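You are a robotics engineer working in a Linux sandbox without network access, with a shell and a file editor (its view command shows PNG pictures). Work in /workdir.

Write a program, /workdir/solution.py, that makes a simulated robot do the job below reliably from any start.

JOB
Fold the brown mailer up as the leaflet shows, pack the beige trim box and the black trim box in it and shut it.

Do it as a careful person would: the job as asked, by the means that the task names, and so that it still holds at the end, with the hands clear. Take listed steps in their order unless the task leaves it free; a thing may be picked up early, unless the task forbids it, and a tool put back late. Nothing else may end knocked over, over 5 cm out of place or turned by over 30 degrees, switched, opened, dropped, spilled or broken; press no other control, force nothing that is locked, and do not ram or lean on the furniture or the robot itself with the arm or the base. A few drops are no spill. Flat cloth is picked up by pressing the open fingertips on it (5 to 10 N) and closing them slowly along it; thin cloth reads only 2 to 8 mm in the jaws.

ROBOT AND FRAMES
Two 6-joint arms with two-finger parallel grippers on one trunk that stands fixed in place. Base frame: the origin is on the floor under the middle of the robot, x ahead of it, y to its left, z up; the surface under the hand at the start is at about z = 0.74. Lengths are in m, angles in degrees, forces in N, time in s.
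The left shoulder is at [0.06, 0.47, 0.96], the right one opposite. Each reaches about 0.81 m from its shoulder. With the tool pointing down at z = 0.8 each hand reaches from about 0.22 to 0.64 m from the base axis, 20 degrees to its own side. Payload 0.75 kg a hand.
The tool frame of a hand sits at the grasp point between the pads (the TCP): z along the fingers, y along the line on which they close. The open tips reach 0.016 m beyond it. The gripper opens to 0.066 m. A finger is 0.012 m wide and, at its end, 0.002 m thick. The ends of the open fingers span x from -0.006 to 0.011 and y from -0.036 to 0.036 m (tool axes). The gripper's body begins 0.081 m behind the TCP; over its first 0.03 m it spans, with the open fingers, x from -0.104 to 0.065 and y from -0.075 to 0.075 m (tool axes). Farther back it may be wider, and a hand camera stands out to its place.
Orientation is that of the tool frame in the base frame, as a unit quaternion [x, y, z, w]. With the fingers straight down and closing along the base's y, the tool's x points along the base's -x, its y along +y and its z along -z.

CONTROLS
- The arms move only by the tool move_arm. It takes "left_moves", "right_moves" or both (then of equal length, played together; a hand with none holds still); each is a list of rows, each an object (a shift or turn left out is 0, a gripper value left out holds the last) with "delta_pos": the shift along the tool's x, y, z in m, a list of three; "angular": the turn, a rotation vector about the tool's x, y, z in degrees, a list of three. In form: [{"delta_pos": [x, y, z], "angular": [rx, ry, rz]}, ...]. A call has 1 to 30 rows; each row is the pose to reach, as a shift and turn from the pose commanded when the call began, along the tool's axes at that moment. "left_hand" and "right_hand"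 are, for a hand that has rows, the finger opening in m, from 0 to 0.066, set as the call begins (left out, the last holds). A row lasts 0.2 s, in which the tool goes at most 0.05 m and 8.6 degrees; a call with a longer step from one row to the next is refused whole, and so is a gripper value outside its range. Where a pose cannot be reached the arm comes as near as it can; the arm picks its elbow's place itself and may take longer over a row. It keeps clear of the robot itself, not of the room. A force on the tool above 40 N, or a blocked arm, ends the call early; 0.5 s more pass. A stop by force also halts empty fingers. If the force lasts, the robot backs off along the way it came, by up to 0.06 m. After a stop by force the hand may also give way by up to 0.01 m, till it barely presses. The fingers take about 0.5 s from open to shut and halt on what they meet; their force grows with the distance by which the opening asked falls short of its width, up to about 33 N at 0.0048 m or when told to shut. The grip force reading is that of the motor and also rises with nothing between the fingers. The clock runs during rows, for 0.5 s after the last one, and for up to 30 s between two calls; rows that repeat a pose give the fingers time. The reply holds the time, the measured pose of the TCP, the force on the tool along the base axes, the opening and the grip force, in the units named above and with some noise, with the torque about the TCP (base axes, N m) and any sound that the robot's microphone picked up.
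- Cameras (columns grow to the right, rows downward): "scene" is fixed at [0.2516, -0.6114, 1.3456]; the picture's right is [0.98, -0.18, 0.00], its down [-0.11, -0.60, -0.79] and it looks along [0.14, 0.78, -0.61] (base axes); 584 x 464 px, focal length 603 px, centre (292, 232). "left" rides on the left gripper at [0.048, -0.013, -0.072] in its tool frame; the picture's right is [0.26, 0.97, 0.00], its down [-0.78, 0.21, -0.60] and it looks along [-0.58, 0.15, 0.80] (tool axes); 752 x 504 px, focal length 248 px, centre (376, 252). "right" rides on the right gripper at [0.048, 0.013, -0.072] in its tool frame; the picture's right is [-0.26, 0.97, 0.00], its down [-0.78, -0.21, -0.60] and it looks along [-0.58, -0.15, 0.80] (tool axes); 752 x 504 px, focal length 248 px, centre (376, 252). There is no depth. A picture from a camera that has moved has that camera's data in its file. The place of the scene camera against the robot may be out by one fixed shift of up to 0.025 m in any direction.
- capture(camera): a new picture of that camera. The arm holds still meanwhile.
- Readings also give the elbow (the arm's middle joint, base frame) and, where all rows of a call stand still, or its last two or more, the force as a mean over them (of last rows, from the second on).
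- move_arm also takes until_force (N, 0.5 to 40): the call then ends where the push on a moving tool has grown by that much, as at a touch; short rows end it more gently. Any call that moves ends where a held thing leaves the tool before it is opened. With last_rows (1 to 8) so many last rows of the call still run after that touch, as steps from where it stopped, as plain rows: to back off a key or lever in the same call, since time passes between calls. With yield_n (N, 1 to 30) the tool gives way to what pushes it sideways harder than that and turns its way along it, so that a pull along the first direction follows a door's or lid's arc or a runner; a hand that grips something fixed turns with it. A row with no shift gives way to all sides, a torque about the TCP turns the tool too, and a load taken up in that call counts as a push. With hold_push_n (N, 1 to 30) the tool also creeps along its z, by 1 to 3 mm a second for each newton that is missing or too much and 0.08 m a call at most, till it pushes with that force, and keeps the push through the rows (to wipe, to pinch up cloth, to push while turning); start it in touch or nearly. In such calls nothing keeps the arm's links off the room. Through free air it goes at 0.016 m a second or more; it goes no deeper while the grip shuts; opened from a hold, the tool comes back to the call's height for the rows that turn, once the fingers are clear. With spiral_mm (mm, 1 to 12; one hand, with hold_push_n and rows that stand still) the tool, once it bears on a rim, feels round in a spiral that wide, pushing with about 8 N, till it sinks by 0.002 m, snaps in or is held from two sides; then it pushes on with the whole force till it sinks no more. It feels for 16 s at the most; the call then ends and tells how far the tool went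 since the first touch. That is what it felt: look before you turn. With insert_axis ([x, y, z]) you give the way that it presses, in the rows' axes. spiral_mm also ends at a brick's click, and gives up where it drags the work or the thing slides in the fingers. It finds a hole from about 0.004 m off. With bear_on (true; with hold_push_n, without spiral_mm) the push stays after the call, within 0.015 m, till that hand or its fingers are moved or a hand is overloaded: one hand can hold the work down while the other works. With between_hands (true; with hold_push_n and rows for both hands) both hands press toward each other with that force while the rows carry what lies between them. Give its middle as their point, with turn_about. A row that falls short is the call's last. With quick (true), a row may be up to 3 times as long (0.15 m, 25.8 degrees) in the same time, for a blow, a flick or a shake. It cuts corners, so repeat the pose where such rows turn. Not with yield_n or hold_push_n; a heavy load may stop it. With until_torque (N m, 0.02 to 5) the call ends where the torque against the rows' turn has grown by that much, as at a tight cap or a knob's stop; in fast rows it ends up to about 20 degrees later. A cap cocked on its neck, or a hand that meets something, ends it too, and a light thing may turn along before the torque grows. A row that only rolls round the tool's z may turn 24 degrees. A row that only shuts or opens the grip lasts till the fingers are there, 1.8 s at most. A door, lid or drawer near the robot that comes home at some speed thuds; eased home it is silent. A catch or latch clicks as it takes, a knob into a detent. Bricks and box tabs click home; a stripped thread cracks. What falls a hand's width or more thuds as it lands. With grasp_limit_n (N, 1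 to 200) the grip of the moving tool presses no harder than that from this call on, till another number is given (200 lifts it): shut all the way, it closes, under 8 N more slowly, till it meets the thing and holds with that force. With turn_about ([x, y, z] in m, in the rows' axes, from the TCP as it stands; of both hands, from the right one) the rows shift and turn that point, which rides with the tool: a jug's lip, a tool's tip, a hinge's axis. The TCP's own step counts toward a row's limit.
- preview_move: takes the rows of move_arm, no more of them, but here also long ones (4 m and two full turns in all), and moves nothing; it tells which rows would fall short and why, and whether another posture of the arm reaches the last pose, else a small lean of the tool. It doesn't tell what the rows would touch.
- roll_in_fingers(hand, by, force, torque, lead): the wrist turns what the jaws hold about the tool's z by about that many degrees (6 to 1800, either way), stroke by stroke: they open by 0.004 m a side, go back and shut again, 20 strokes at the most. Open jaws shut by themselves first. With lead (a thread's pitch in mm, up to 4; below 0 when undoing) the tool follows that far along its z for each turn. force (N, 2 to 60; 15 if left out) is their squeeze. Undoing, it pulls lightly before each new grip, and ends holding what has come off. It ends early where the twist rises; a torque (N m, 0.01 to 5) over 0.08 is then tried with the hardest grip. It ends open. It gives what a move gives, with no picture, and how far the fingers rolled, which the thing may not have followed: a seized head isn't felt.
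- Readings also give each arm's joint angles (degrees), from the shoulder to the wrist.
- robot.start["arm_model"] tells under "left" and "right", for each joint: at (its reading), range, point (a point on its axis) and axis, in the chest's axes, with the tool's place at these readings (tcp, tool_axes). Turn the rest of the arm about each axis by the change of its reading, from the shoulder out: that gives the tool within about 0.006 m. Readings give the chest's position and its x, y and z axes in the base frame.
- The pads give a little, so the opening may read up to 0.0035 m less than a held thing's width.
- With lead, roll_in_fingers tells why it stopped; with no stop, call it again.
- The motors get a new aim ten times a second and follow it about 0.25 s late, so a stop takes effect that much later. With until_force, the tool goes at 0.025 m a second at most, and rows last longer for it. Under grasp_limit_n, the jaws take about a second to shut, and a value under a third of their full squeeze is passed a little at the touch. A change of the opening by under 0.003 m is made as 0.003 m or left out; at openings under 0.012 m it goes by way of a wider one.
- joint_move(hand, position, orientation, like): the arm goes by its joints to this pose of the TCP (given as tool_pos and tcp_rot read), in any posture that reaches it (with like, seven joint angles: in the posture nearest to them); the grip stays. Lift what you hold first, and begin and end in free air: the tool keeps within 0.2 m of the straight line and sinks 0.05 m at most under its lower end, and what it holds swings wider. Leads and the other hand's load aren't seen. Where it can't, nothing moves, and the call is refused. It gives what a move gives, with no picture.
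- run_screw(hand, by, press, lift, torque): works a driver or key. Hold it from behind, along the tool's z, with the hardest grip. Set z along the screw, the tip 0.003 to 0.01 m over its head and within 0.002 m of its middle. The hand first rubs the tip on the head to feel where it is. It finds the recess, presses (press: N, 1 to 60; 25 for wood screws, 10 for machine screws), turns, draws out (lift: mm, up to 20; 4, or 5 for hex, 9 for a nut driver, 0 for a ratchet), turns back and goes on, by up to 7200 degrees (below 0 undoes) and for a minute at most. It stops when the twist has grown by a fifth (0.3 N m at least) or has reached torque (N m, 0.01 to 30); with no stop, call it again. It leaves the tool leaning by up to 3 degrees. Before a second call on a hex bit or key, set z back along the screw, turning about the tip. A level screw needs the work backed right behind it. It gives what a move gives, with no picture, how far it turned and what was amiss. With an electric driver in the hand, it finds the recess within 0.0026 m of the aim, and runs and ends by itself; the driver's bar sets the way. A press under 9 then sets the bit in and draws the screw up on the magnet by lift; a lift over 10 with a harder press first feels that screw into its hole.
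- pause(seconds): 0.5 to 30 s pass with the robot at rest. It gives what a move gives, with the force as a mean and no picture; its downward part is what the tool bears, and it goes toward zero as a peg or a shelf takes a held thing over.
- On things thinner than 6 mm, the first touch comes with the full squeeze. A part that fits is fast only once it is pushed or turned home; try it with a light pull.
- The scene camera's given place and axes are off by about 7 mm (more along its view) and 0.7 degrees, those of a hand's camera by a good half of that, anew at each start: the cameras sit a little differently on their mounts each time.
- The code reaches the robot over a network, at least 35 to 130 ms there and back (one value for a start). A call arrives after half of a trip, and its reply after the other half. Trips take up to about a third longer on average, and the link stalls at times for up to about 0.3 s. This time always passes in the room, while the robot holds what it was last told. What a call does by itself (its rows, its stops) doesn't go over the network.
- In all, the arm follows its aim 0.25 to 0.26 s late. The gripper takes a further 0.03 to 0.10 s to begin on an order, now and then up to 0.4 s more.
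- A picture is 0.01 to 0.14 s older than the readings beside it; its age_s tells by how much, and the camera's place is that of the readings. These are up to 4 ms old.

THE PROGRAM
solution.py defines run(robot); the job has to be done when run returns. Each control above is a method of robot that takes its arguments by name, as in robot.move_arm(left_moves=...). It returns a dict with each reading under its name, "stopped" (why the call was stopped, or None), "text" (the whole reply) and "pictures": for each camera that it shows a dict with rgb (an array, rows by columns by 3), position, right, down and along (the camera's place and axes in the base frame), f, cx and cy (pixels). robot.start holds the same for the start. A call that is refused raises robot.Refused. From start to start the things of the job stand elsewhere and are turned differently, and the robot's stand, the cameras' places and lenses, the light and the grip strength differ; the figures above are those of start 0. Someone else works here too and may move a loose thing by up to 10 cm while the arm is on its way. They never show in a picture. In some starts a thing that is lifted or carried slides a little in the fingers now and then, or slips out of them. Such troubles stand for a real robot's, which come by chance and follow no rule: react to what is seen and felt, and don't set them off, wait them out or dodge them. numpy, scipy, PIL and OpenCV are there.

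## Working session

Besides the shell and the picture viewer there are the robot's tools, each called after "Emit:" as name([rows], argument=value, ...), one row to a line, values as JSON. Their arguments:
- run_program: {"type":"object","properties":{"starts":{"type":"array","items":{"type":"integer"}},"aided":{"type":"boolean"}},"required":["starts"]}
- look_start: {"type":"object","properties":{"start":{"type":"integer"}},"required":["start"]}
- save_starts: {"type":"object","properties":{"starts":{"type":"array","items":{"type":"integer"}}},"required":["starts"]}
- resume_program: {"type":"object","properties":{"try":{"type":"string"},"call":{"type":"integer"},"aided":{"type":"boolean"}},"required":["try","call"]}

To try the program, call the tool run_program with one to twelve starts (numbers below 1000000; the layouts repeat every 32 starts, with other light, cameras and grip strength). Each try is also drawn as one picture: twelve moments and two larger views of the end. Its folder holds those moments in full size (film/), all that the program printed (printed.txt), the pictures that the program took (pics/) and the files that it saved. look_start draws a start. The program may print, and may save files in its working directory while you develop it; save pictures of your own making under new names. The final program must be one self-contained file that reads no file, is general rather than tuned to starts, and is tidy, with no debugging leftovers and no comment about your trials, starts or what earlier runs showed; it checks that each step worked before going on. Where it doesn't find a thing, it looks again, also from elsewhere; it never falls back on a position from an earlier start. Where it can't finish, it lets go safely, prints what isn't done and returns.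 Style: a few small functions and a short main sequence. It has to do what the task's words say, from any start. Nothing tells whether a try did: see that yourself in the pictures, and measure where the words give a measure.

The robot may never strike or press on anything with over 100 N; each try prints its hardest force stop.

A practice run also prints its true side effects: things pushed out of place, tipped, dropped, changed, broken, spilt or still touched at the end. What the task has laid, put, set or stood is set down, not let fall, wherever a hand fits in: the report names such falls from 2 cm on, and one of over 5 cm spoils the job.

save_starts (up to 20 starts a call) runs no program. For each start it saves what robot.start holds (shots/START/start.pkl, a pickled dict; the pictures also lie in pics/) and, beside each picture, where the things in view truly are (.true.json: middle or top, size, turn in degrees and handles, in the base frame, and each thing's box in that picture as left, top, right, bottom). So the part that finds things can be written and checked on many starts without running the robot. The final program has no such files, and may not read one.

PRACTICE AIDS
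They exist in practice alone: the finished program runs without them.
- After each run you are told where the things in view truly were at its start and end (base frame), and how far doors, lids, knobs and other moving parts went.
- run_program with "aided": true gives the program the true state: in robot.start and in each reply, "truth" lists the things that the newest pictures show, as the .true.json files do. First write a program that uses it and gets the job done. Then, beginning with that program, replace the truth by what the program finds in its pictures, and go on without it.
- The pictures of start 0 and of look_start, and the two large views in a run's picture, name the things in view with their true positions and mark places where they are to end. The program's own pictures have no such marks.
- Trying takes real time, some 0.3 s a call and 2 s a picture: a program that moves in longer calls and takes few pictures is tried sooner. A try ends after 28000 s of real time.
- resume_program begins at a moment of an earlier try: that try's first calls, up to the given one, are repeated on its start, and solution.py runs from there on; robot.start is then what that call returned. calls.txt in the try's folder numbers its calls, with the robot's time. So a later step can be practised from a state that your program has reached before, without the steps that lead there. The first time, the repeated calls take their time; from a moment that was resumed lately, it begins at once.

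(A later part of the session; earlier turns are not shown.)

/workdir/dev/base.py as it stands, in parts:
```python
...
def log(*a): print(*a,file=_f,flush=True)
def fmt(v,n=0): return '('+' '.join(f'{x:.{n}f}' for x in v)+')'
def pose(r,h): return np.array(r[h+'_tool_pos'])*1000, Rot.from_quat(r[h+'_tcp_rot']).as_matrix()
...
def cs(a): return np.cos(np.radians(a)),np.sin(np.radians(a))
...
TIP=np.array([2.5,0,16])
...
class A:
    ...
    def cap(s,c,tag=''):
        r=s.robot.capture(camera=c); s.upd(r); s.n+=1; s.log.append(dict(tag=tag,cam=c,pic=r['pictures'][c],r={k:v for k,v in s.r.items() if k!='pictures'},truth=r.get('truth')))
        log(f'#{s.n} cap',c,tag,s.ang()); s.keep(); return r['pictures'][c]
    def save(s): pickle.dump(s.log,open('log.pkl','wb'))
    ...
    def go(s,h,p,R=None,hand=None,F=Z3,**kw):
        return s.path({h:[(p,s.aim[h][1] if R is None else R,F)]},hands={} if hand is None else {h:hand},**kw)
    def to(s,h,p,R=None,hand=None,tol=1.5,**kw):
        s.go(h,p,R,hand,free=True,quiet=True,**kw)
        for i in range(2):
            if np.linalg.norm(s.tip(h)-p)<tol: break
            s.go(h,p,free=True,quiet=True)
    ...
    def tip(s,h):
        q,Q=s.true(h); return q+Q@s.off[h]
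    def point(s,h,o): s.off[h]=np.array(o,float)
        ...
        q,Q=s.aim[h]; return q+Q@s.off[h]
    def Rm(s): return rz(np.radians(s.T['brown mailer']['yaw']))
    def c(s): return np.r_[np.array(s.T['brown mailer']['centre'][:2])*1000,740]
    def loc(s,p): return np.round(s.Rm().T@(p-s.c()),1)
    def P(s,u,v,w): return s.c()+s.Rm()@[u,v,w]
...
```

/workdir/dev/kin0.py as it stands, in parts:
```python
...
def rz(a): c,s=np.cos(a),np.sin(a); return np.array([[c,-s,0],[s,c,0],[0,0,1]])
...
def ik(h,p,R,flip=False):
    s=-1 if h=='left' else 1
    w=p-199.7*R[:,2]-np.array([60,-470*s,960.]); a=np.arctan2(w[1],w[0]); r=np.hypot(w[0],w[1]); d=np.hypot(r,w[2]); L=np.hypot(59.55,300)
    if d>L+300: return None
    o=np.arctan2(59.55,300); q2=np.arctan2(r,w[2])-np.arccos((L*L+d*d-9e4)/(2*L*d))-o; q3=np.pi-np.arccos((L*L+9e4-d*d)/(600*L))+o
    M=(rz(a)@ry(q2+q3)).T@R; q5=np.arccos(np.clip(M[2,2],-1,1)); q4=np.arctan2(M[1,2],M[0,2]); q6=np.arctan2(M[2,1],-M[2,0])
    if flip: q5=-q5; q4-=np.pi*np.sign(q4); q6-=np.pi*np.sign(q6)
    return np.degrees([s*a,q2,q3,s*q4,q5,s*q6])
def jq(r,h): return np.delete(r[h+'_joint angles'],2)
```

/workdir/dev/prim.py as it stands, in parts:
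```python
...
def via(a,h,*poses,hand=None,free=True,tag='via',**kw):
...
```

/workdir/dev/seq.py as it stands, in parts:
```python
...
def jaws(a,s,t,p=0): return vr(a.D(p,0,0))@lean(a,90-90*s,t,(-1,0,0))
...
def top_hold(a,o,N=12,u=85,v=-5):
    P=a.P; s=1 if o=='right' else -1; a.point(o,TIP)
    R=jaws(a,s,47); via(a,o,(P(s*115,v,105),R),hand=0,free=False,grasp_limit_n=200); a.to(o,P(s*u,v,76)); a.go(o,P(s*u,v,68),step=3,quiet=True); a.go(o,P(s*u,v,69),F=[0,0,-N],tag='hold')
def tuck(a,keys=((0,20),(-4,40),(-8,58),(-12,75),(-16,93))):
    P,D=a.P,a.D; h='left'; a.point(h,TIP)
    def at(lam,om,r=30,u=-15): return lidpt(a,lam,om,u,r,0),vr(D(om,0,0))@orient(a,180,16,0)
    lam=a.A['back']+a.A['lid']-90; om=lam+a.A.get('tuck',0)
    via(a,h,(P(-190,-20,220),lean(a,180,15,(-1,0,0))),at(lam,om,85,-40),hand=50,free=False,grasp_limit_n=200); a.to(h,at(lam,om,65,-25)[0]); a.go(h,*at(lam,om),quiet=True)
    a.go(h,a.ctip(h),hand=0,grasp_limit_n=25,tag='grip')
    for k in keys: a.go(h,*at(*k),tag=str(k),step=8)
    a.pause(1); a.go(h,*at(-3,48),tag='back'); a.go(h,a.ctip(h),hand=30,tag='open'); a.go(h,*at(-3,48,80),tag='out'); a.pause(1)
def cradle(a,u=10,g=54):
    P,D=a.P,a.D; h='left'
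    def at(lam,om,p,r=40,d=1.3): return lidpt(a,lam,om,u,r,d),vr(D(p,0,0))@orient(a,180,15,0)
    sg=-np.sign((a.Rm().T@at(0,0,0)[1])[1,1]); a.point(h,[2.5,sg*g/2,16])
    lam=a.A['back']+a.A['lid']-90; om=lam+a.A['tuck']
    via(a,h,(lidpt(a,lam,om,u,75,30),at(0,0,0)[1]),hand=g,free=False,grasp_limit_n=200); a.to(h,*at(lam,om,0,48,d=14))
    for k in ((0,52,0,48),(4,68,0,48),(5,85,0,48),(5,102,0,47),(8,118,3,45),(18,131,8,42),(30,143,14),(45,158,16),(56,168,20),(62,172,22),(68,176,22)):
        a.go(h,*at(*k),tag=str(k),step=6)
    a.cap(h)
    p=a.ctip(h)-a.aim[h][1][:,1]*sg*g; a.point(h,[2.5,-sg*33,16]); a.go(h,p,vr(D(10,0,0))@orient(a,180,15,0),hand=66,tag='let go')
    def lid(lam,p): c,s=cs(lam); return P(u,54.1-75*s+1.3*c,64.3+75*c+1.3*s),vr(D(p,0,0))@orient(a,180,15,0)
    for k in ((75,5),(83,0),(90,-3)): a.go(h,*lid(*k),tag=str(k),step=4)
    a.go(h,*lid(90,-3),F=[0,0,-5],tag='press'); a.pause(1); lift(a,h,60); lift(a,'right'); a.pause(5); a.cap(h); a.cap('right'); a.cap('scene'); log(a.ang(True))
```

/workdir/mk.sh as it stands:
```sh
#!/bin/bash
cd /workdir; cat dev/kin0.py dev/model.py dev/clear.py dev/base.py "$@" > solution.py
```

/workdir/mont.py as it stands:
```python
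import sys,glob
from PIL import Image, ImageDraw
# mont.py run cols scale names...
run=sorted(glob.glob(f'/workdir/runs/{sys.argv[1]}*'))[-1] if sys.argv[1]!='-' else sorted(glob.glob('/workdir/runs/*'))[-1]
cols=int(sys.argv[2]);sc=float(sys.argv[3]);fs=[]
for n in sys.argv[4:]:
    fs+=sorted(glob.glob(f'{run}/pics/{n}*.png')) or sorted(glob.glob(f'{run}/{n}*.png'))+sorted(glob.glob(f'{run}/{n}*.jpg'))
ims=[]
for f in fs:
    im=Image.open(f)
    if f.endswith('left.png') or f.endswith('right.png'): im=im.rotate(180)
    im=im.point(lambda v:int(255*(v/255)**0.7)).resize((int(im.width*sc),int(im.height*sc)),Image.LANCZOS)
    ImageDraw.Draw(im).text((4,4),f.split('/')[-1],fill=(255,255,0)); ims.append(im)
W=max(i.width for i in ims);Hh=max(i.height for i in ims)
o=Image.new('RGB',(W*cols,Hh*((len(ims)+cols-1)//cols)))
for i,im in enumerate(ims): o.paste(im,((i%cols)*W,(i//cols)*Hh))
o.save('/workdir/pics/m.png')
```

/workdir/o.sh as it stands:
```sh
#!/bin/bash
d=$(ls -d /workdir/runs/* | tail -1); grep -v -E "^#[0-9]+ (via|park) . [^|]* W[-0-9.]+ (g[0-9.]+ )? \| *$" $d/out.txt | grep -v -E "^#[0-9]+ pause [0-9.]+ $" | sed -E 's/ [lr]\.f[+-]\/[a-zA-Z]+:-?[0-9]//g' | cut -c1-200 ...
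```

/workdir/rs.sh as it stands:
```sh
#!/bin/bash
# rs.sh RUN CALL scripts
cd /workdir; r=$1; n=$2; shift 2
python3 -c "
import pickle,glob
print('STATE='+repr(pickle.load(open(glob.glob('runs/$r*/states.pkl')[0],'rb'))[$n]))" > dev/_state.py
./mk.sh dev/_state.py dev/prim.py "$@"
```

```bash
cd /workdir; cat runs/077*/out.txt | head -14 | cut -c1-220; cat runs/076*/out.txt | head -8 | cut -c1-220; ls runs/077*/film; python3 mont.py 077 3 0.8 film/06 film/07 film/08 film/09 film/10 film/11
```

```text
#541 via r (116 -6 106) e(1 -1 0) F(1 -0 3) W0.9 g0.0 front=90 back=90 outerL=90 outerR=90 fearL=90 bearL=90 fearR=90 bearR=90 topL=83 topR=81 lid=6 innerL=97 wingL=96 innerR=98 wingR=93 tuck=-1 M=373,98,741/-91 | 
#545 hold r (87 -6 64) e(2 -1 -5) F(-1 3 12) W0.1  | 
#546 via l (-72 35 249) e(-4 1 -0) F(-5 -6 -2) W0.9 g49.9  | 
#547 via l (-43 38 254) e(-3 1 0) F(-5 -7 -2) W0.4 g49.9  | 
#552 grip l (-16 42 199) e(-1 -0 0) F(-2 -1 3) W1.0 g1.9  | l.f+/tuck:0 l.f-/tuck:-0
#553 (0, 20) l (-15 25 198) e(1 -0 1) F(5 7 0) W0.9 g2.1 lid=11 tuck=7 M=392,97,742/-91 t1 | l.f+/tuck:-1 l.f-/tuck:2
#554 (-4, 40) l (-14 -10 189) e(-0 -1 -2) F(6 5 -0) W0.7 g2.1 lid=20 tuck=14 M=444,97,744/-90 t3 | l.f+/tuck:-1
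#555 (-8, 58) l (-13 -60 186) e(4 -4 2) F(1 -0 3) W-1.2 g2.1 lid=24 tuck=15 M=544,96,755/-89 t15 | 
#556 (-12, 75) l (-12 -145 172) e(4 -4 -2) F(-5 -7 3) W-0.8 g2.0 back=91 lid=13 tuck=8 M=732,101,783/-88 t52 | 
#557 (-16, 93) l (-8 -16 220) e(27 -27 57) F(-8 -22 17) W-5.2 g3.8 left hand out of reach, approached as far as the arm can: row 24 (row 24: joint 2 at its end (1 is at the shoulder); short by 0.009 m and 1.0 degrees) fr
[  28.56   77.68   25.79 -131.3    25.28   44.22]
#541 via r (116 -6 106) e(1 -1 0) F(1 -0 3) W0.9 g0.0 front=90 back=90 outerL=90 outerR=90 fearL=90 bearL=90 fearR=90 bearR=90 topL=83 topR=81 lid=6 innerL=97 wingL=96 innerR=98 wingR=93 tuck=-1 M=373,98,741/-91 | 
#545 hold r (86 -6 64) e(1 -1 -5) F(-2 2 11) W-0.1 M=373,98,742/-91 t1 | 
#546 via l (-72 36 249) e(-4 1 -0) F(-5 -7 -2) W0.9 g49.9 M=372,98,742/-91 t1 | 
#547 via l (-44 40 254) e(-4 1 1) F(-5 -7 -2) W0.7 g49.9  | 
#552 grip l (-15 42 199) e(-0 1 0) F(-2 -2 3) W1.3 g2.0  | l.f+/tuck:1 l.f-/tuck:-1
#553 (0, 20) l (-14 42 198) e(1 -1 1) F(3 6 3) W1.2 g2.1 back=88 lid=4 tuck=14 M=373,98,743/-91 t1 | l.f+/tuck:1 l.f-/tuck:-1
#554 (-4, 40) l (-13 41 194) e(2 -1 2) F(4 3 1) W0.4 g2.3 back=87 lid=2 tuck=37 | l.f+/tuck:1 l.f-/tuck:-0
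#555 (-8, 58) l (-14 43 186) e(2 -0 2) F(-1 -1 4) W0.8 g2.2 lid=-3 tuck=61 M=373,97,743/-91 t1 | l.f+/tuck:0 l.f-/tuck:-0
00_1071s.png
01_1071s.png
02_1071s.png
03_1071s.png
04_1071s.png
05_1071s.png
06_1071s.png
07_1071s.png
08_1071s.png
09_1106s.png
10_1106s.png
11_1106s.png
```

View /workdir/pics/m.png

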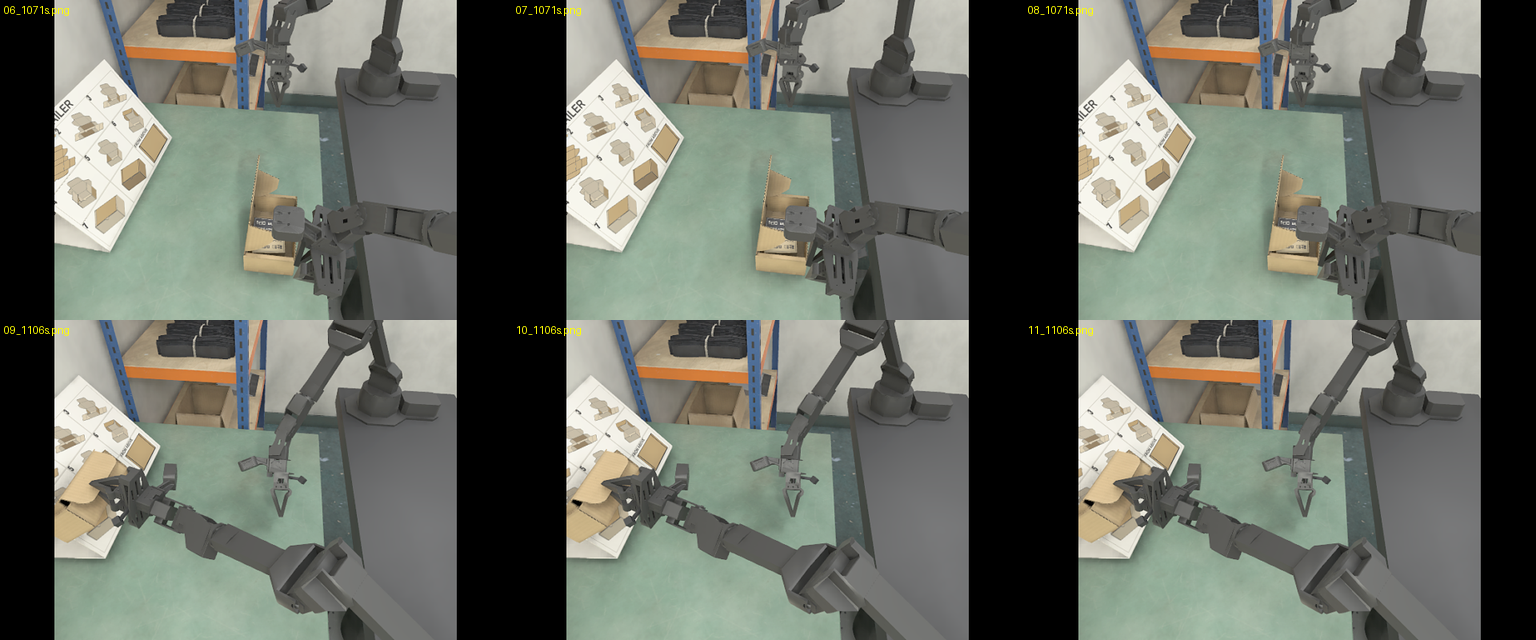

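```bash
cd /workdir; cat > dev/r.py <<'E'
def run(robot):
    a=A(robot); P,D=a.P,a.D
    log('bias',a.bias)
    h='right'; a.point(h,TIP); R=jaws(a,1,47); via(a,h,(P(115,-5,105),R),hand=0,free=False,grasp_limit_n=200); a.to(h,P(85,-5,76)); log(a.loc(a.tip(h)),a.bias[h])
    for w in (72,69,67,65): a.go(h,P(85,-5,w),step=3,tag=str(w))
    for N in (3,6,9,12,15): a.go(h,P(85,-5,66),F=[0,0,-N],tag=f'N{N}'); log('   cmd-read',fmt(a.cmd[h][0]-pose(a.r,h)[0],1),fmt(ik(h,*a.cmd[h])-jq(a.r,h),2))
    a.cap(h); a.cap('scene'); a.cap('left')
    a.save()
E
./rs.sh 073 540 dev/seq.py dev/r.py
```

```text
(no output)
```

Emit:
resume_program(try="073_start18", call=540, aided=true)

```text
start 18: the program ran to its end; ended at 1086 s after 16 calls; force stops 0; side effects: ml box right roll is still touched; picture: runs/078_start18/film.png
truly, at the start (base frame, m): brown mailer middle [0.35, 0.003, 0.741], turned -99.0 degrees; trim box middle [0.355, -0.294, 0.75], turned -82.0 degrees; brown mailer inside top [0.354, 0.003, 0.743], turned -99.0 degrees; trim box middle [0.471, -0.305, 0.75], turned 148.0 degrees; brown mailer front wall middle [0.265, 0.017, 0.741], turned to 0.0 degrees (shut 90.0, open 0.0); brown mailer back wall middle [0.434, -0.01, 0.741], turned to -0.0 degrees (shut 90.0, open 0.0); brown mailer left outer wall middle [0.368, 0.122, 0.741], turned to -0.0 degrees (shut 90.0, open 0.0); brown mailer right outer wall middle [0.331, -0.115, 0.741], turned to -0.0 degrees (shut 90.0, open 0.0); brown mailer left front ear middle [0.283, 0.124, 0.741], turned to -0.0 degrees (shut 90.0, open 0.0); brown mailer left back ear middle [0.449, 0.098, 0.741], turned to 0.0 degrees (shut 90.0, open 0.0); brown mailer right front ear middle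 [0.25, -0.091, 0.741], turned to -0.0 degrees (shut 90.0, open 0.0); brown mailer right back ear middle [0.416, -0.117, 0.741], turned to 0.0 degrees (shut 90.0, open 0.0); brown mailer left wall top middle [0.373, 0.156, 0.741], turned to 0.0 degrees (shut 90.0, open 0.0); brown mailer right wall top middle [0.326, -0.15, 0.741], turned to 0.0 degrees (shut 90.0, open 0.0); brown mailer lid middle [0.517, -0.023, 0.741], turned to -0.0 degrees (shut 90.0, open 0.0); brown mailer left inner wall middle [0.379, 0.19, 0.741], turned to 0.0 degrees (shut 90.0, open 0.0)
truly, at the end (base frame, m): brown mailer middle [0.373, 0.098, 0.742], turned -91.0 degrees; trim box middle [0.378, 0.127, 0.753], turned 5.0 degrees; brown mailer inside top [0.377, 0.098, 0.743], turned -91.0 degrees; trim box middle [0.382, 0.075, 0.753], turned 179.0 degrees; brown mailer right wall top middle [0.372, 0.013, 0.805], turned to 81.3 degrees (shut 90.0, open 0.0); brown mailer right outer wall middle [0.372, 0.01, 0.773], turned to 89.6 degrees (shut 90.0, open 0.0); brown mailer right inner wall middle [0.372, 0.017, 0.775], turned to 98.0 degrees (shut 90.0, open 0.0); brown mailer right lid wing middle [0.398, 0.022, 0.855], turned to 92.8 degrees (shut 90.0, open 0.0); brown mailer right front ear middle [0.341, 0.013, 0.772], turned to 89.5 degrees (shut 90.0, open 0.0); brown mailer lid middle [0.422, 0.098, 0.857], turned to 5.6 degrees (shut 90.0, open 0.0); brown mailer left lid wing middle [0.399, 0.173, 0.855], turned to 95.7 degrees (shut 90.0, open 0.0); brown mailer front wall middle [0.318, 0.099, 0.773], turned to 89.5 degrees (shut 90.0, open 0.0); brown mailer left wall top middle [0.373, 0.183, 0.805], turned to 83.0 degrees (shut 90.0, open 0.0); brown mailer back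 wall middle [0.427, 0.098, 0.773], turned to 89.9 degrees (shut 90.0, open 0.0); brown mailer left front ear middle [0.343, 0.184, 0.772], turned to 89.5 degrees (shut 90.0, open 0.0); brown mailer left outer wall middle [0.373, 0.187, 0.773], turned to 89.6 degrees (shut 90.0, open 0.0)
truly, parts that move: brown mailer front wall turns from 90 (shut) to 0 (open) degrees: 0 at the start, 0 to 89.5 on the way, 89.5 at the end; brown mailer back wall turns from 90 (shut) to 0 (open) degrees: -0 at the start, -0 to 89.9 on the way, 89.9 at the end; brown mailer left outer wall turns from 90 (shut) to 0 (open) degrees: -0 at the start, -0 to 89.6 on the way, 89.6 at the end; brown mailer right outer wall turns from 90 (shut) to 0 (open) degrees: -0 at the start, -0 to 89.6 on the way, 89.6 at the end; brown mailer left front ear turns from 90 (shut) to 0 (open) degrees: -0 at the start, -0 to 89.5 on the way, 89.5 at the end; brown mailer left back ear turns from 90 (shut) to 0 (open) degrees: 0 at the start, 0 to 89.5 on the way, 89.5 at the end; brown mailer right front ear turns from 90 (shut) to 0 (open) degrees: -0 at the start, -0 to 89.5 on the way, 89.5 at the end; brown mailer right back ear turns from 90 (shut) to 0 (open) degrees: 0 at the start, 0 to 0 on the way, 0 at the end
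```

```bash
cd /workdir; cat $(ls -d runs/* | tail -1)/out.txt | cut -c1-200; python3 mont.py - 3 0.8 5
```

```text
bias {'left': array([ 0.28,  0.27,  0.27, -0.05, -0.08, -0.04]), 'right': array([-0.22,  0.37, -0.04,  0.25,  0.27, -0.14])}
#541 via r (116 -5 105) e(1 -0 0) F(-0 0 3) W0.7 g0.0 front=90 back=90 outerL=90 outerR=90 fearL=90 bearL=90 fearR=90 bearR=90 topL=83 topR=81 lid=6 innerL=97 wingL=96 innerR=98 wingR=93 tuck=-1 M=373
[83.7 -5.6 77.5] [ 0.1   0.12  0.08  0.73  0.28 -0.72]
#545 72 r (86 -4 72) e(0 1 0) F(4 -3 4) W-0.3  | 
#546 69 r (85 -4 70) e(0 1 1) F(4 -4 4) W-0.3  | 
#547 67 r (85 -4 68) e(0 1 1) F(4 -2 4) W-0.3  | r.f+/topR:2 r.f-/topR:0 r.f-/outerR:2
#548 65 r (85 -4 66) e(-0 2 1) F(4 -4 4) W-0.3  | r.f+/topR:0 r.f+/innerR:1 r.f-/topR:-1 r.f-/outerR:0
#549 N3 r (86 -4 65) e(1 1 -1) F(0 -1 4) W-0.3 M=373,98,742/-91 | r.f+/topR:-1 r.f-/topR:-1 r.f-/outerR:0
   cmd-read (-1.8 -6.2 -11.3) (-0.10 0.72 0.64 -0.42 -0.48 -0.05)
#550 N6 r (85 -3 66) e(0 2 -0) F(-1 1 8) W-0.3  | r.f+/topR:-1 r.f+/innerR:1 r.f-/topR:-1 r.f-/outerR:-0
   cmd-read (-3.9 -9.2 -17.5) (-0.10 1.14 0.92 -1.29 -0.50 0.42)
#551 N9 r (85 -3 66) e(0 2 -0) F(2 -2 12) W-0.3  | r.f+/topR:-0 r.f-/topR:-0 r.f-/outerR:0
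   cmd-read (-5.2 -11.7 -22.7) (-0.10 1.56 1.26 -1.25 -0.61 0.19)
#552 N12 r (85 -3 66) e(0 2 -0) F(-3 3 14) W-0.3  | 
   cmd-read (-6.8 -14.3 -28.2) (-0.10 1.98 1.50 -1.62 -0.72 0.25)
#553 N15 r (85 -3 65) e(0 2 -1) F(-0 -1 18) W-0.3  | 
   cmd-read (-8.5 -16.9 -33.6) (-0.10 2.30 1.75 -1.99 -0.84 0.32)
#554 cap right  
#555 cap scene  
#556 cap left  Traceback (most recent call last):
  File "/workdir/mont.py", line 14, in <module>
    W=max(i.width for i in ims);Hh=max(i.height for i in ims)
ValueError: max() iterable argument is empty
```

```bash
cd /workdir; python3 - <<'E'
s=open('dev/base.py').read()
s=s.replace("    def Rm(s): return rz(np.radians(s.T['brown mailer']['yaw']))\n    def c(s): return np.r_[np.array(s.T['brown mailer']['centre'][:2])*1000,740]",
"    def M(s): return getattr(s,'fix',None) or s.T['brown mailer']\n    def freeze(s,on=True): s.fix=dict(s.T['brown mailer']) if on else None\n    def Rm(s): return rz(np.radians(s.M()['yaw']))\n    def c(s): return np.r_[np.array(s.M()['centre'][:2])*1000,740]")
open('dev/base.py','w').write(s)
E
cat > dev/r.py <<'E'
def run(robot):
    a=A(robot); P,D=a.P,a.D
    top_hold(a,'right',u=83); a.freeze(); tuck(a); log(a.loc(a.tip('right'))); a.freeze(); cradle(a)
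    a.save()
E
./rs.sh 073 540 dev/seq.py dev/r.py
```

```text
(no output)
```

Emit:
resume_program(try="073_start18", call=540, aided=true)

```text
start 18: the program ran to its end; ended at 1150 s after 53 calls; force stops 0; side effects: none; picture: runs/079_start18/film.png
truly, at the start (base frame, m): brown mailer middle [0.35, 0.003, 0.741], turned -99.0 degrees; trim box middle [0.355, -0.294, 0.75], turned -82.0 degrees; brown mailer inside top [0.354, 0.003, 0.743], turned -99.0 degrees; trim box middle [0.471, -0.305, 0.75], turned 148.0 degrees; brown mailer front wall middle [0.265, 0.017, 0.741], turned to 0.0 degrees (shut 90.0, open 0.0); brown mailer back wall middle [0.434, -0.01, 0.741], turned to -0.0 degrees (shut 90.0, open 0.0); brown mailer left outer wall middle [0.368, 0.122, 0.741], turned to -0.0 degrees (shut 90.0, open 0.0); brown mailer right outer wall middle [0.331, -0.115, 0.741], turned to -0.0 degrees (shut 90.0, open 0.0); brown mailer left front ear middle [0.283, 0.124, 0.741], turned to -0.0 degrees (shut 90.0, open 0.0); brown mailer left back ear middle [0.449, 0.098, 0.741], turned to 0.0 degrees (shut 90.0, open 0.0); brown mailer right front ear middle [0.25, -0.091, 0.741], turned to -0.0 degrees (shut 90.0, open 0.0); brown mailer right back ear middle [0.416, -0.117, 0.741], turned to 0.0 degrees (shut 90.0, open 0.0); brown mailer left wall top middle [0.373, 0.156, 0.741], turned to 0.0 degrees (shut 90.0, open 0.0); brown mailer right wall top middle [0.326, -0.15, 0.741], turned to 0.0 degrees (shut 90.0, open 0.0); brown mailer lid middle [0.517, -0.023, 0.741], turned to -0.0 degrees (shut 90.0, open 0.0); brown mailer left inner wall middle [0.379, 0.19, 0.741], turned to 0.0 degrees (shut 90.0, open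 0.0)
truly, at the end (base frame, m): brown mailer middle [0.372, 0.098, 0.741], turned -91.0 degrees; trim box middle [0.378, 0.127, 0.753], turned 5.0 degrees; trim box middle [0.381, 0.074, 0.753], turned 179.0 degrees; brown mailer tuck flap middle [0.317, 0.098, 0.863], turned to 55.4 degrees (shut 90.0, open 0.0); brown mailer right lid wing middle [0.369, 0.022, 0.82], turned to 92.8 degrees (shut 90.0, open 0.0); brown mailer right wall top middle [0.371, 0.013, 0.805], turned to 81.4 degrees (shut 90.0, open 0.0); brown mailer lid middle [0.384, 0.098, 0.838], turned to 49.5 degrees (shut 90.0, open 0.0); brown mailer right inner wall middle [0.372, 0.016, 0.775], turned to 97.9 degrees (shut 90.0, open 0.0); brown mailer right outer wall middle [0.371, 0.009, 0.773], turned to 89.6 degrees (shut 90.0, open 0.0); brown mailer right front ear middle [0.342, 0.013, 0.771], turned to 89.5 degrees (shut 90.0, open 0.0); brown mailer left lid wing middle [0.37, 0.173, 0.82], turned to 95.7 degrees (shut 90.0, open 0.0); brown mailer front wall middle [0.318, 0.098, 0.773], turned to 90.4 degrees (shut 90.0, open 0.0); brown mailer left wall top middle [0.373, 0.183, 0.805], turned to 82.9 degrees (shut 90.0, open 0.0); brown mailer back wall middle [0.426, 0.097, 0.773], turned to 91.2 degrees (shut 90.0, open 0.0); brown mailer left inner wall middle [0.373, 0.18, 0.774], turned to 97.3 degrees (shut 90.0, open 0.0); brown mailer left outer wall middle [0.373, 0.186, 0.773], turned to 89.7 degrees (shut 90.0, open 0.0)
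truly, parts that move: brown mailer front wall turns from 90 (shut) to 0 (open) degrees: 0 at the start, 0 to 90.4 on the way, 90.4 at the end; brown mailer back wall turns from 90 (shut) to 0 (open) degrees: -0 at the start, -0 to 91.2 on the way, 91.2 at the end; brown mailer left outer wall turns from 90 (shut) to 0 (open) degrees: -0 at the start, -0 to 89.7 on the way, 89.7 at the end; brown mailer right outer wall turns from 90 (shut) to 0 (open) degrees: -0 at the start, -0 to 89.6 on the way, 89.6 at the end; brown mailer left front ear turns from 90 (shut) to 0 (open) degrees: -0 at the start, -0 to 89.5 on the way, 89.5 at the end; brown mailer left back ear turns from 90 (shut) to 0 (open) degrees: 0 at the start, 0 to 89.5 on the way, 89.5 at the end; brown mailer right front ear turns from 90 (shut) to 0 (open) degrees: -0 at the start, -0 to 89.5 on the way, 89.5 at the end; brown mailer right back ear turns from 90 (shut) to 0 (open) degrees: 0 at the start, 0 to 0 on the way, 0 at the end
```

```bash
cd /workdir; ./o.sh 60
```

```text
#541 via r (116 -6 106) e(1 -1 0) F(1 -0 3) W0.9 g0.0 front=90 back=90 outerL=90 outerR=90 fearL=90 bearL=90 fearR=90 bearR=90 topL=83 topR=81 lid=6 innerL=97 wingL=96 innerR=98 wingR=93 tuck=-1 M=373
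#546 hold r (84 -4 65) e(2 1 -4) F(-2 2 12) W-0.5  | 
#547 via l (-72 34 250) e(-4 1 0) F(-4 -6 -2) W0.9 g49.9 M=373,98,742/-91 | 
#553 grip l (-12 41 197) e(3 -1 -1) F(0 2 4) W0.3 g2.0  |
#554 (0, 20) l (-13 41 196) e(2 -3 -1) F(4 5 2) W0.7 g2.1 back=89 tuck=13 |
#555 (-4, 40) l (-11 39 192) e(4 -3 1) F(5 4 -0) W-0.0 g2.3 back=88 lid=2 tuck=37 |
#556 (-8, 58) l (-11 40 184) e(4 -3 0) F(-1 -1 5) W-0.5 g2.2 lid=-2 tuck=60 |
#557 (-12, 75) l (-10 44 174) e(5 -3 -0) F(1 0 4) W-0.5 g2.1 lid=-6 tuck=82 |
#558 (-16, 93) l (-10 49 164) e(5 -4 0) F(-4 -6 5) W-1.5 g2.0 lid=-9 tuck=104 M=374,98,742/-91 | l.body/trunk:23
#560 back l (-10 33 187) e(5 -4 -1) F(1 0 0) W-2.0 g2.0 back=89 lid=1 tuck=49 M=374,98,741/-92 |
#561 open l (-10 33 188) e(5 -4 -1) F(1 -0 -6) W-1.4 g29.9 M=374,98,742/-92 | 
#562 out l (-13 1 221) e(2 1 -1) F(6 5 -2) W0.8 g29.9  | 
[85.4 -3.8 65. ]
#564 via l (13 13 240) e(3 -4 -1) F(-7 -9 -4) W-1.1 g53.9 lid=-2 tuck=52 | 
#568 (0, 52, 0, 48) l (9 20 199) e(-1 3 -0) F(8 11 1) W0.4 g53.9 lid=1 tuck=54 |
#569 (4, 68, 0, 48) l (8 7 189) e(-2 4 1) F(6 10 1) W0.8 g53.9 lid=5 tuck=63 M=374,98,741/-92 |
#570 (5, 85, 0, 48) l (9 2 176) e(-1 4 2) F(6 8 1) W0.9 g54.0 tuck=78 M=374,98,742/-92 |
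#571 (5, 102, 0, 47) l (9 3 165) e(-1 4 5) F(0 0 6) W0.4 g54.1 tuck=92 |
#572 (8, 118, 3, 45) l (9 3 152) e(-1 4 4) F(4 8 2) W0.7 g54.0 lid=7 tuck=108 M=374,98,741/-92 |
#573 (18, 131, 8, 42) l (9 -7 142) e(-1 4 5) F(6 5 3) W0.7 g53.9 back=90 lid=13 tuck=111 |
#574 (30, 143, 14) l (9 -17 129) e(-1 7 6) F(5 6 1) W1.4 g55.1  |
#575 (45, 158, 16) l (9 -25 111) e(-1 11 9) F(1 3 7) W2.0 g55.4 back=91 lid=23 tuck=113 |
#576 (56, 168, 20) l (9 -29 94) e(-1 13 10) F(1 4 8) W2.9 g55.5 lid=32 tuck=116 M=374,97,741/-92 |
#577 (62, 172, 22) l (10 -31 87) e(-0 15 13) F(-2 3 10) W3.4 g55.7 lid=37 tuck=119 |
#578 (68, 176, 22) l (10 -31 77) e(0 16 13) F(-0 3 11) W3.5 g55.7 lid=44 tuck=123 |
#579 cap left  lid=46
#580 let go l (9 14 92) e(-1 10 8) F(-4 -2 3) W0.8 g66.0 lid=55 tuck=105 M=373,98,741/-91 |
#581 (75, 5) l (7 -7 91) e(-3 11 6) F(5 8 -1) W2.4 lid=66 tuck=70 M=372,98,741/-91 |
#582 (83, 0) l (9 -14 80) e(-1 6 6) F(-6 -4 2) W0.2 lid=76 |
#583 (90, -3) l (10 -16 72) e(-0 5 6) F(-7 -6 6) W0.1 lid=84 tuck=62 |
#584 press l (10 -16 70) e(-0 5 5) F(2 2 10) W0.1 lid=85 tuck=52 |
#590 pause 5 front=90 lid=50 tuck=55
#591 cap left  
#592 cap right  
#593 cap scene  
front=90 back=91 outerL=90 outerR=90 fearL=90 bearL=90 fearR=90 bearR=90 topL=83 topR=81 lid=50 innerL=97 wingL=96 innerR=98 wingR=93 tuck=55
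```

```bash
cd /workdir; python3 - <<'E'
s=open('dev/seq.py').read()
s=s.replace("def cradle(a,u=10,g=54)","def cradle(a,u=10,g=44)")
s=s.replace("(8,118,3,45),(18,131,8,42),(30,143,14),(45,158,16),(56,168,20),(62,172,22),(68,176,22)):","(8,118,3,45))+tuple((l,l+t,p,(g*cs(l-p)[0]-1.8)/cs(t)[1]) for l,t,p in ((20,110,5),(32,110,10),(45,110,16),(55,111,20),(61,110,22),(67,107,22),(72,104,22))):")
open('dev/seq.py','w').write(s)
E
cat > dev/r.py <<'E'
def run(robot):
    a=A(robot); P,D=a.P,a.D
    a.freeze(); cradle(a)
    a.save()
E
./rs.sh 079 563 dev/seq.py dev/r.py
```

```text
(no output)
```

Emit:
resume_program(try="079_start18", call=563, aided=true)

```text
start 18: the program ran to its end; ended at 1150 s after 31 calls; force stops 0; side effects: none; picture: runs/080_start18/film.png
truly, at the start (base frame, m): brown mailer middle [0.35, 0.003, 0.741], turned -99.0 degrees; trim box middle [0.355, -0.294, 0.75], turned -82.0 degrees; brown mailer inside top [0.354, 0.003, 0.743], turned -99.0 degrees; trim box middle [0.471, -0.305, 0.75], turned 148.0 degrees; brown mailer front wall middle [0.265, 0.017, 0.741], turned to 0.0 degrees (shut 90.0, open 0.0); brown mailer back wall middle [0.434, -0.01, 0.741], turned to -0.0 degrees (shut 90.0, open 0.0); brown mailer left outer wall middle [0.368, 0.122, 0.741], turned to -0.0 degrees (shut 90.0, open 0.0); brown mailer right outer wall middle [0.331, -0.115, 0.741], turned to -0.0 degrees (shut 90.0, open 0.0); brown mailer left front ear middle [0.283, 0.124, 0.741], turned to -0.0 degrees (shut 90.0, open 0.0); brown mailer left back ear middle [0.449, 0.098, 0.741], turned to 0.0 degrees (shut 90.0, open 0.0); brown mailer right front ear middle [0.25, -0.091, 0.741], turned to -0.0 degrees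 (shut 90.0, open 0.0); brown mailer right back ear middle [0.416, -0.117, 0.741], turned to 0.0 degrees (shut 90.0, open 0.0); brown mailer left wall top middle [0.373, 0.156, 0.741], turned to 0.0 degrees (shut 90.0, open 0.0); brown mailer right wall top middle [0.326, -0.15, 0.741], turned to 0.0 degrees (shut 90.0, open 0.0); brown mailer lid middle [0.517, -0.023, 0.741], turned to -0.0 degrees (shut 90.0, open 0.0); brown mailer left inner wall middle [0.379, 0.19, 0.741], turned to 0.0 degrees (shut 90.0, open 0.0)
truly, at the end (base frame, m): brown mailer right wall top middle [0.372, 0.012, 0.805], turned to 81.3 degrees (shut 90.0, open 0.0); brown mailer right lid wing middle [0.373, 0.022, 0.779], turned to 92.8 degrees (shut 90.0, open 0.0); brown mailer right inner wall middle [0.372, 0.016, 0.775], turned to 97.9 degrees (shut 90.0, open 0.0); brown mailer right outer wall middle [0.372, 0.009, 0.773], turned to 89.6 degrees (shut 90.0, open 0.0); brown mailer right front ear middle [0.341, 0.013, 0.772], turned to 89.5 degrees (shut 90.0, open 0.0); brown mailer lid middle [0.374, 0.097, 0.802], turned to 91.3 degrees (shut 90.0, open 0.0); brown mailer front wall middle [0.32, 0.099, 0.773], turned to 89.2 degrees (shut 90.0, open 0.0); brown mailer tuck flap middle [0.323, 0.099, 0.772], turned to 88.3 degrees (shut 90.0, open 0.0); brown mailer left wall top middle [0.376, 0.183, 0.805], turned to 82.9 degrees (shut 90.0, open 0.0); brown mailer back wall middle [0.427, 0.096, 0.773], turned to 91.2 degrees (shut 90.0, open 0.0); brown mailer left lid wing middle [0.377, 0.172, 0.779], turned to 95.7 degrees (shut 90.0, open 0.0); brown mailer left front ear middle [0.345, 0.183, 0.772], turned to 89.5 degrees (shut 90.0, open 0.0); brown mailer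 left inner wall middle [0.376, 0.179, 0.774], turned to 97.3 degrees (shut 90.0, open 0.0); brown mailer left outer wall middle [0.376, 0.186, 0.773], turned to 89.6 degrees (shut 90.0, open 0.0); leather swatch middle [0.323, 0.44, 0.758], turned -90.0 degrees; leather swatch middle [0.401, 0.44, 0.758], turned -90.0 degrees
truly, parts that move: brown mailer front wall turns from 90 (shut) to 0 (open) degrees: 0 at the start, 0 to 89.5 on the way, 89.2 at the end; brown mailer back wall turns from 90 (shut) to 0 (open) degrees: -0 at the start, -0 to 91.2 on the way, 91.2 at the end; brown mailer left outer wall turns from 90 (shut) to 0 (open) degrees: -0 at the start, -0 to 89.7 on the way, 89.6 at the end; brown mailer right outer wall turns from 90 (shut) to 0 (open) degrees: -0 at the start, -0 to 89.6 on the way, 89.6 at the end; brown mailer left front ear turns from 90 (shut) to 0 (open) degrees: -0 at the start, -0 to 89.5 on the way, 89.5 at the end; brown mailer left back ear turns from 90 (shut) to 0 (open) degrees: 0 at the start, 0 to 89.5 on the way, 89.5 at the end; brown mailer right front ear turns from 90 (shut) to 0 (open) degrees: -0 at the start, -0 to 89.5 on the way, 89.5 at the end; brown mailer right back ear turns from 90 (shut) to 0 (open) degrees: 0 at the start, 0 to 0 on the way, 0 at the end
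```

```bash
cd /workdir; ./o.sh 60
```

```text
#564 via l (12 12 239) e(2 -5 -2) F(-6 -9 -3) W-1.1 g43.9 front=90 back=89 outerL=90 outerR=90 fearL=90 bearL=90 fearR=90 bearR=90 topL=83 topR=81 innerL=97 wingL=96 innerR=98 wingR=93 tuck=49 M=374,9
#568 (0, 52, 0, 48) l (8 21 197) e(-2 4 -3) F(7 10 2) W0.9 g43.9 lid=2 tuck=53 |
#569 (4, 68, 0, 48) l (8 7 187) e(-2 5 -1) F(6 9 1) W1.0 g43.9 lid=6 tuck=63 |
#570 (5, 85, 0, 48) l (9 2 174) e(-1 4 -0) F(5 9 1) W0.9 g43.9 lid=6 tuck=79 |
#571 (5, 102, 0, 47) l (10 2 163) e(-0 3 3) F(1 -0 5) W0.3 g44.1 tuck=93 |
#572 (8, 118, 3, 45) l (10 2 151) e(-0 3 3) F(6 7 3) W0.7 g44.0 lid=8 tuck=108 M=374,98,741/-92 |
#573 (20, 130, 5, np.float64(43.3128189542226)) l (9 -11 140) e(-1 5 4) F(5 7 2) W0.6 g44.2 back=91 lid=15 tuck=110 |
#574 (32, 142, 10, np.float64(41.498771766797965)) l (10 -22 127) e(-0 6 6) F(6 6 3) W1.3 g44.8 lid=24 tuck=112 |
#575 (45, 155, 16, np.float64(39.03751748465738)) l (10 -32 109) e(0 6 6) F(5 5 2) W1.3 g44.7 lid=37 tuck=115 M=374,97,741/-92 |
#576 (55, 166, 20, np.float64(36.67888590723177)) l (12 -37 96) e(2 5 7) F(-1 1 7) W0.7 g45.0 lid=46 |
#577 (61, 171, 22, np.float64(34.4734241682283)) l (12 -40 87) e(2 4 5) F(0 0 7) W0.2 g45.0 lid=53 |
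#578 (67, 174, 22, np.float64(30.652047048212243)) l (13 -44 81) e(3 3 6) F(0 -1 8) W-0.0 g45.0 lid=59 tuck=112 |
#579 (72, 176, 22, np.float64(27.293385005258546)) l (12 -46 74) e(2 2 5) F(-1 -1 6) W-0.3 g45.0 lid=66 tuck=108 |
#580 cap left  
#581 let go l (10 1 93) e(-0 9 7) F(-4 -2 3) W1.0 g66.0 lid=62 tuck=106 |
#582 (75, 5) l (10 -10 91) e(0 8 6) F(-5 -3 3) W0.7 lid=68 tuck=104 M=374,98,741/-91 |
#583 (83, 0) l (10 -14 80) e(0 6 5) F(-5 -3 3) W-0.1 lid=77 tuck=100 |
#584 (90, -3) l (11 -17 69) e(1 4 3) F(-6 -5 3) W-0.3 lid=87 tuck=93 | l.d405/r.rail:28
#585 press l (6 -20 63) e(-3 1 -3) F(2 1 5) W0.0 lid=91 tuck=88 | l.d405/r.rail:27
#591 pause 5 M=374,97,741/-91
#592 cap left  
#593 cap right  
#594 cap scene  
front=89 back=91 outerL=90 outerR=90 fearL=90 bearL=90 fearR=90 bearR=90 topL=83 topR=81 lid=91 innerL=97 wingL=96 innerR=98 wingR=93 tuck=88
```

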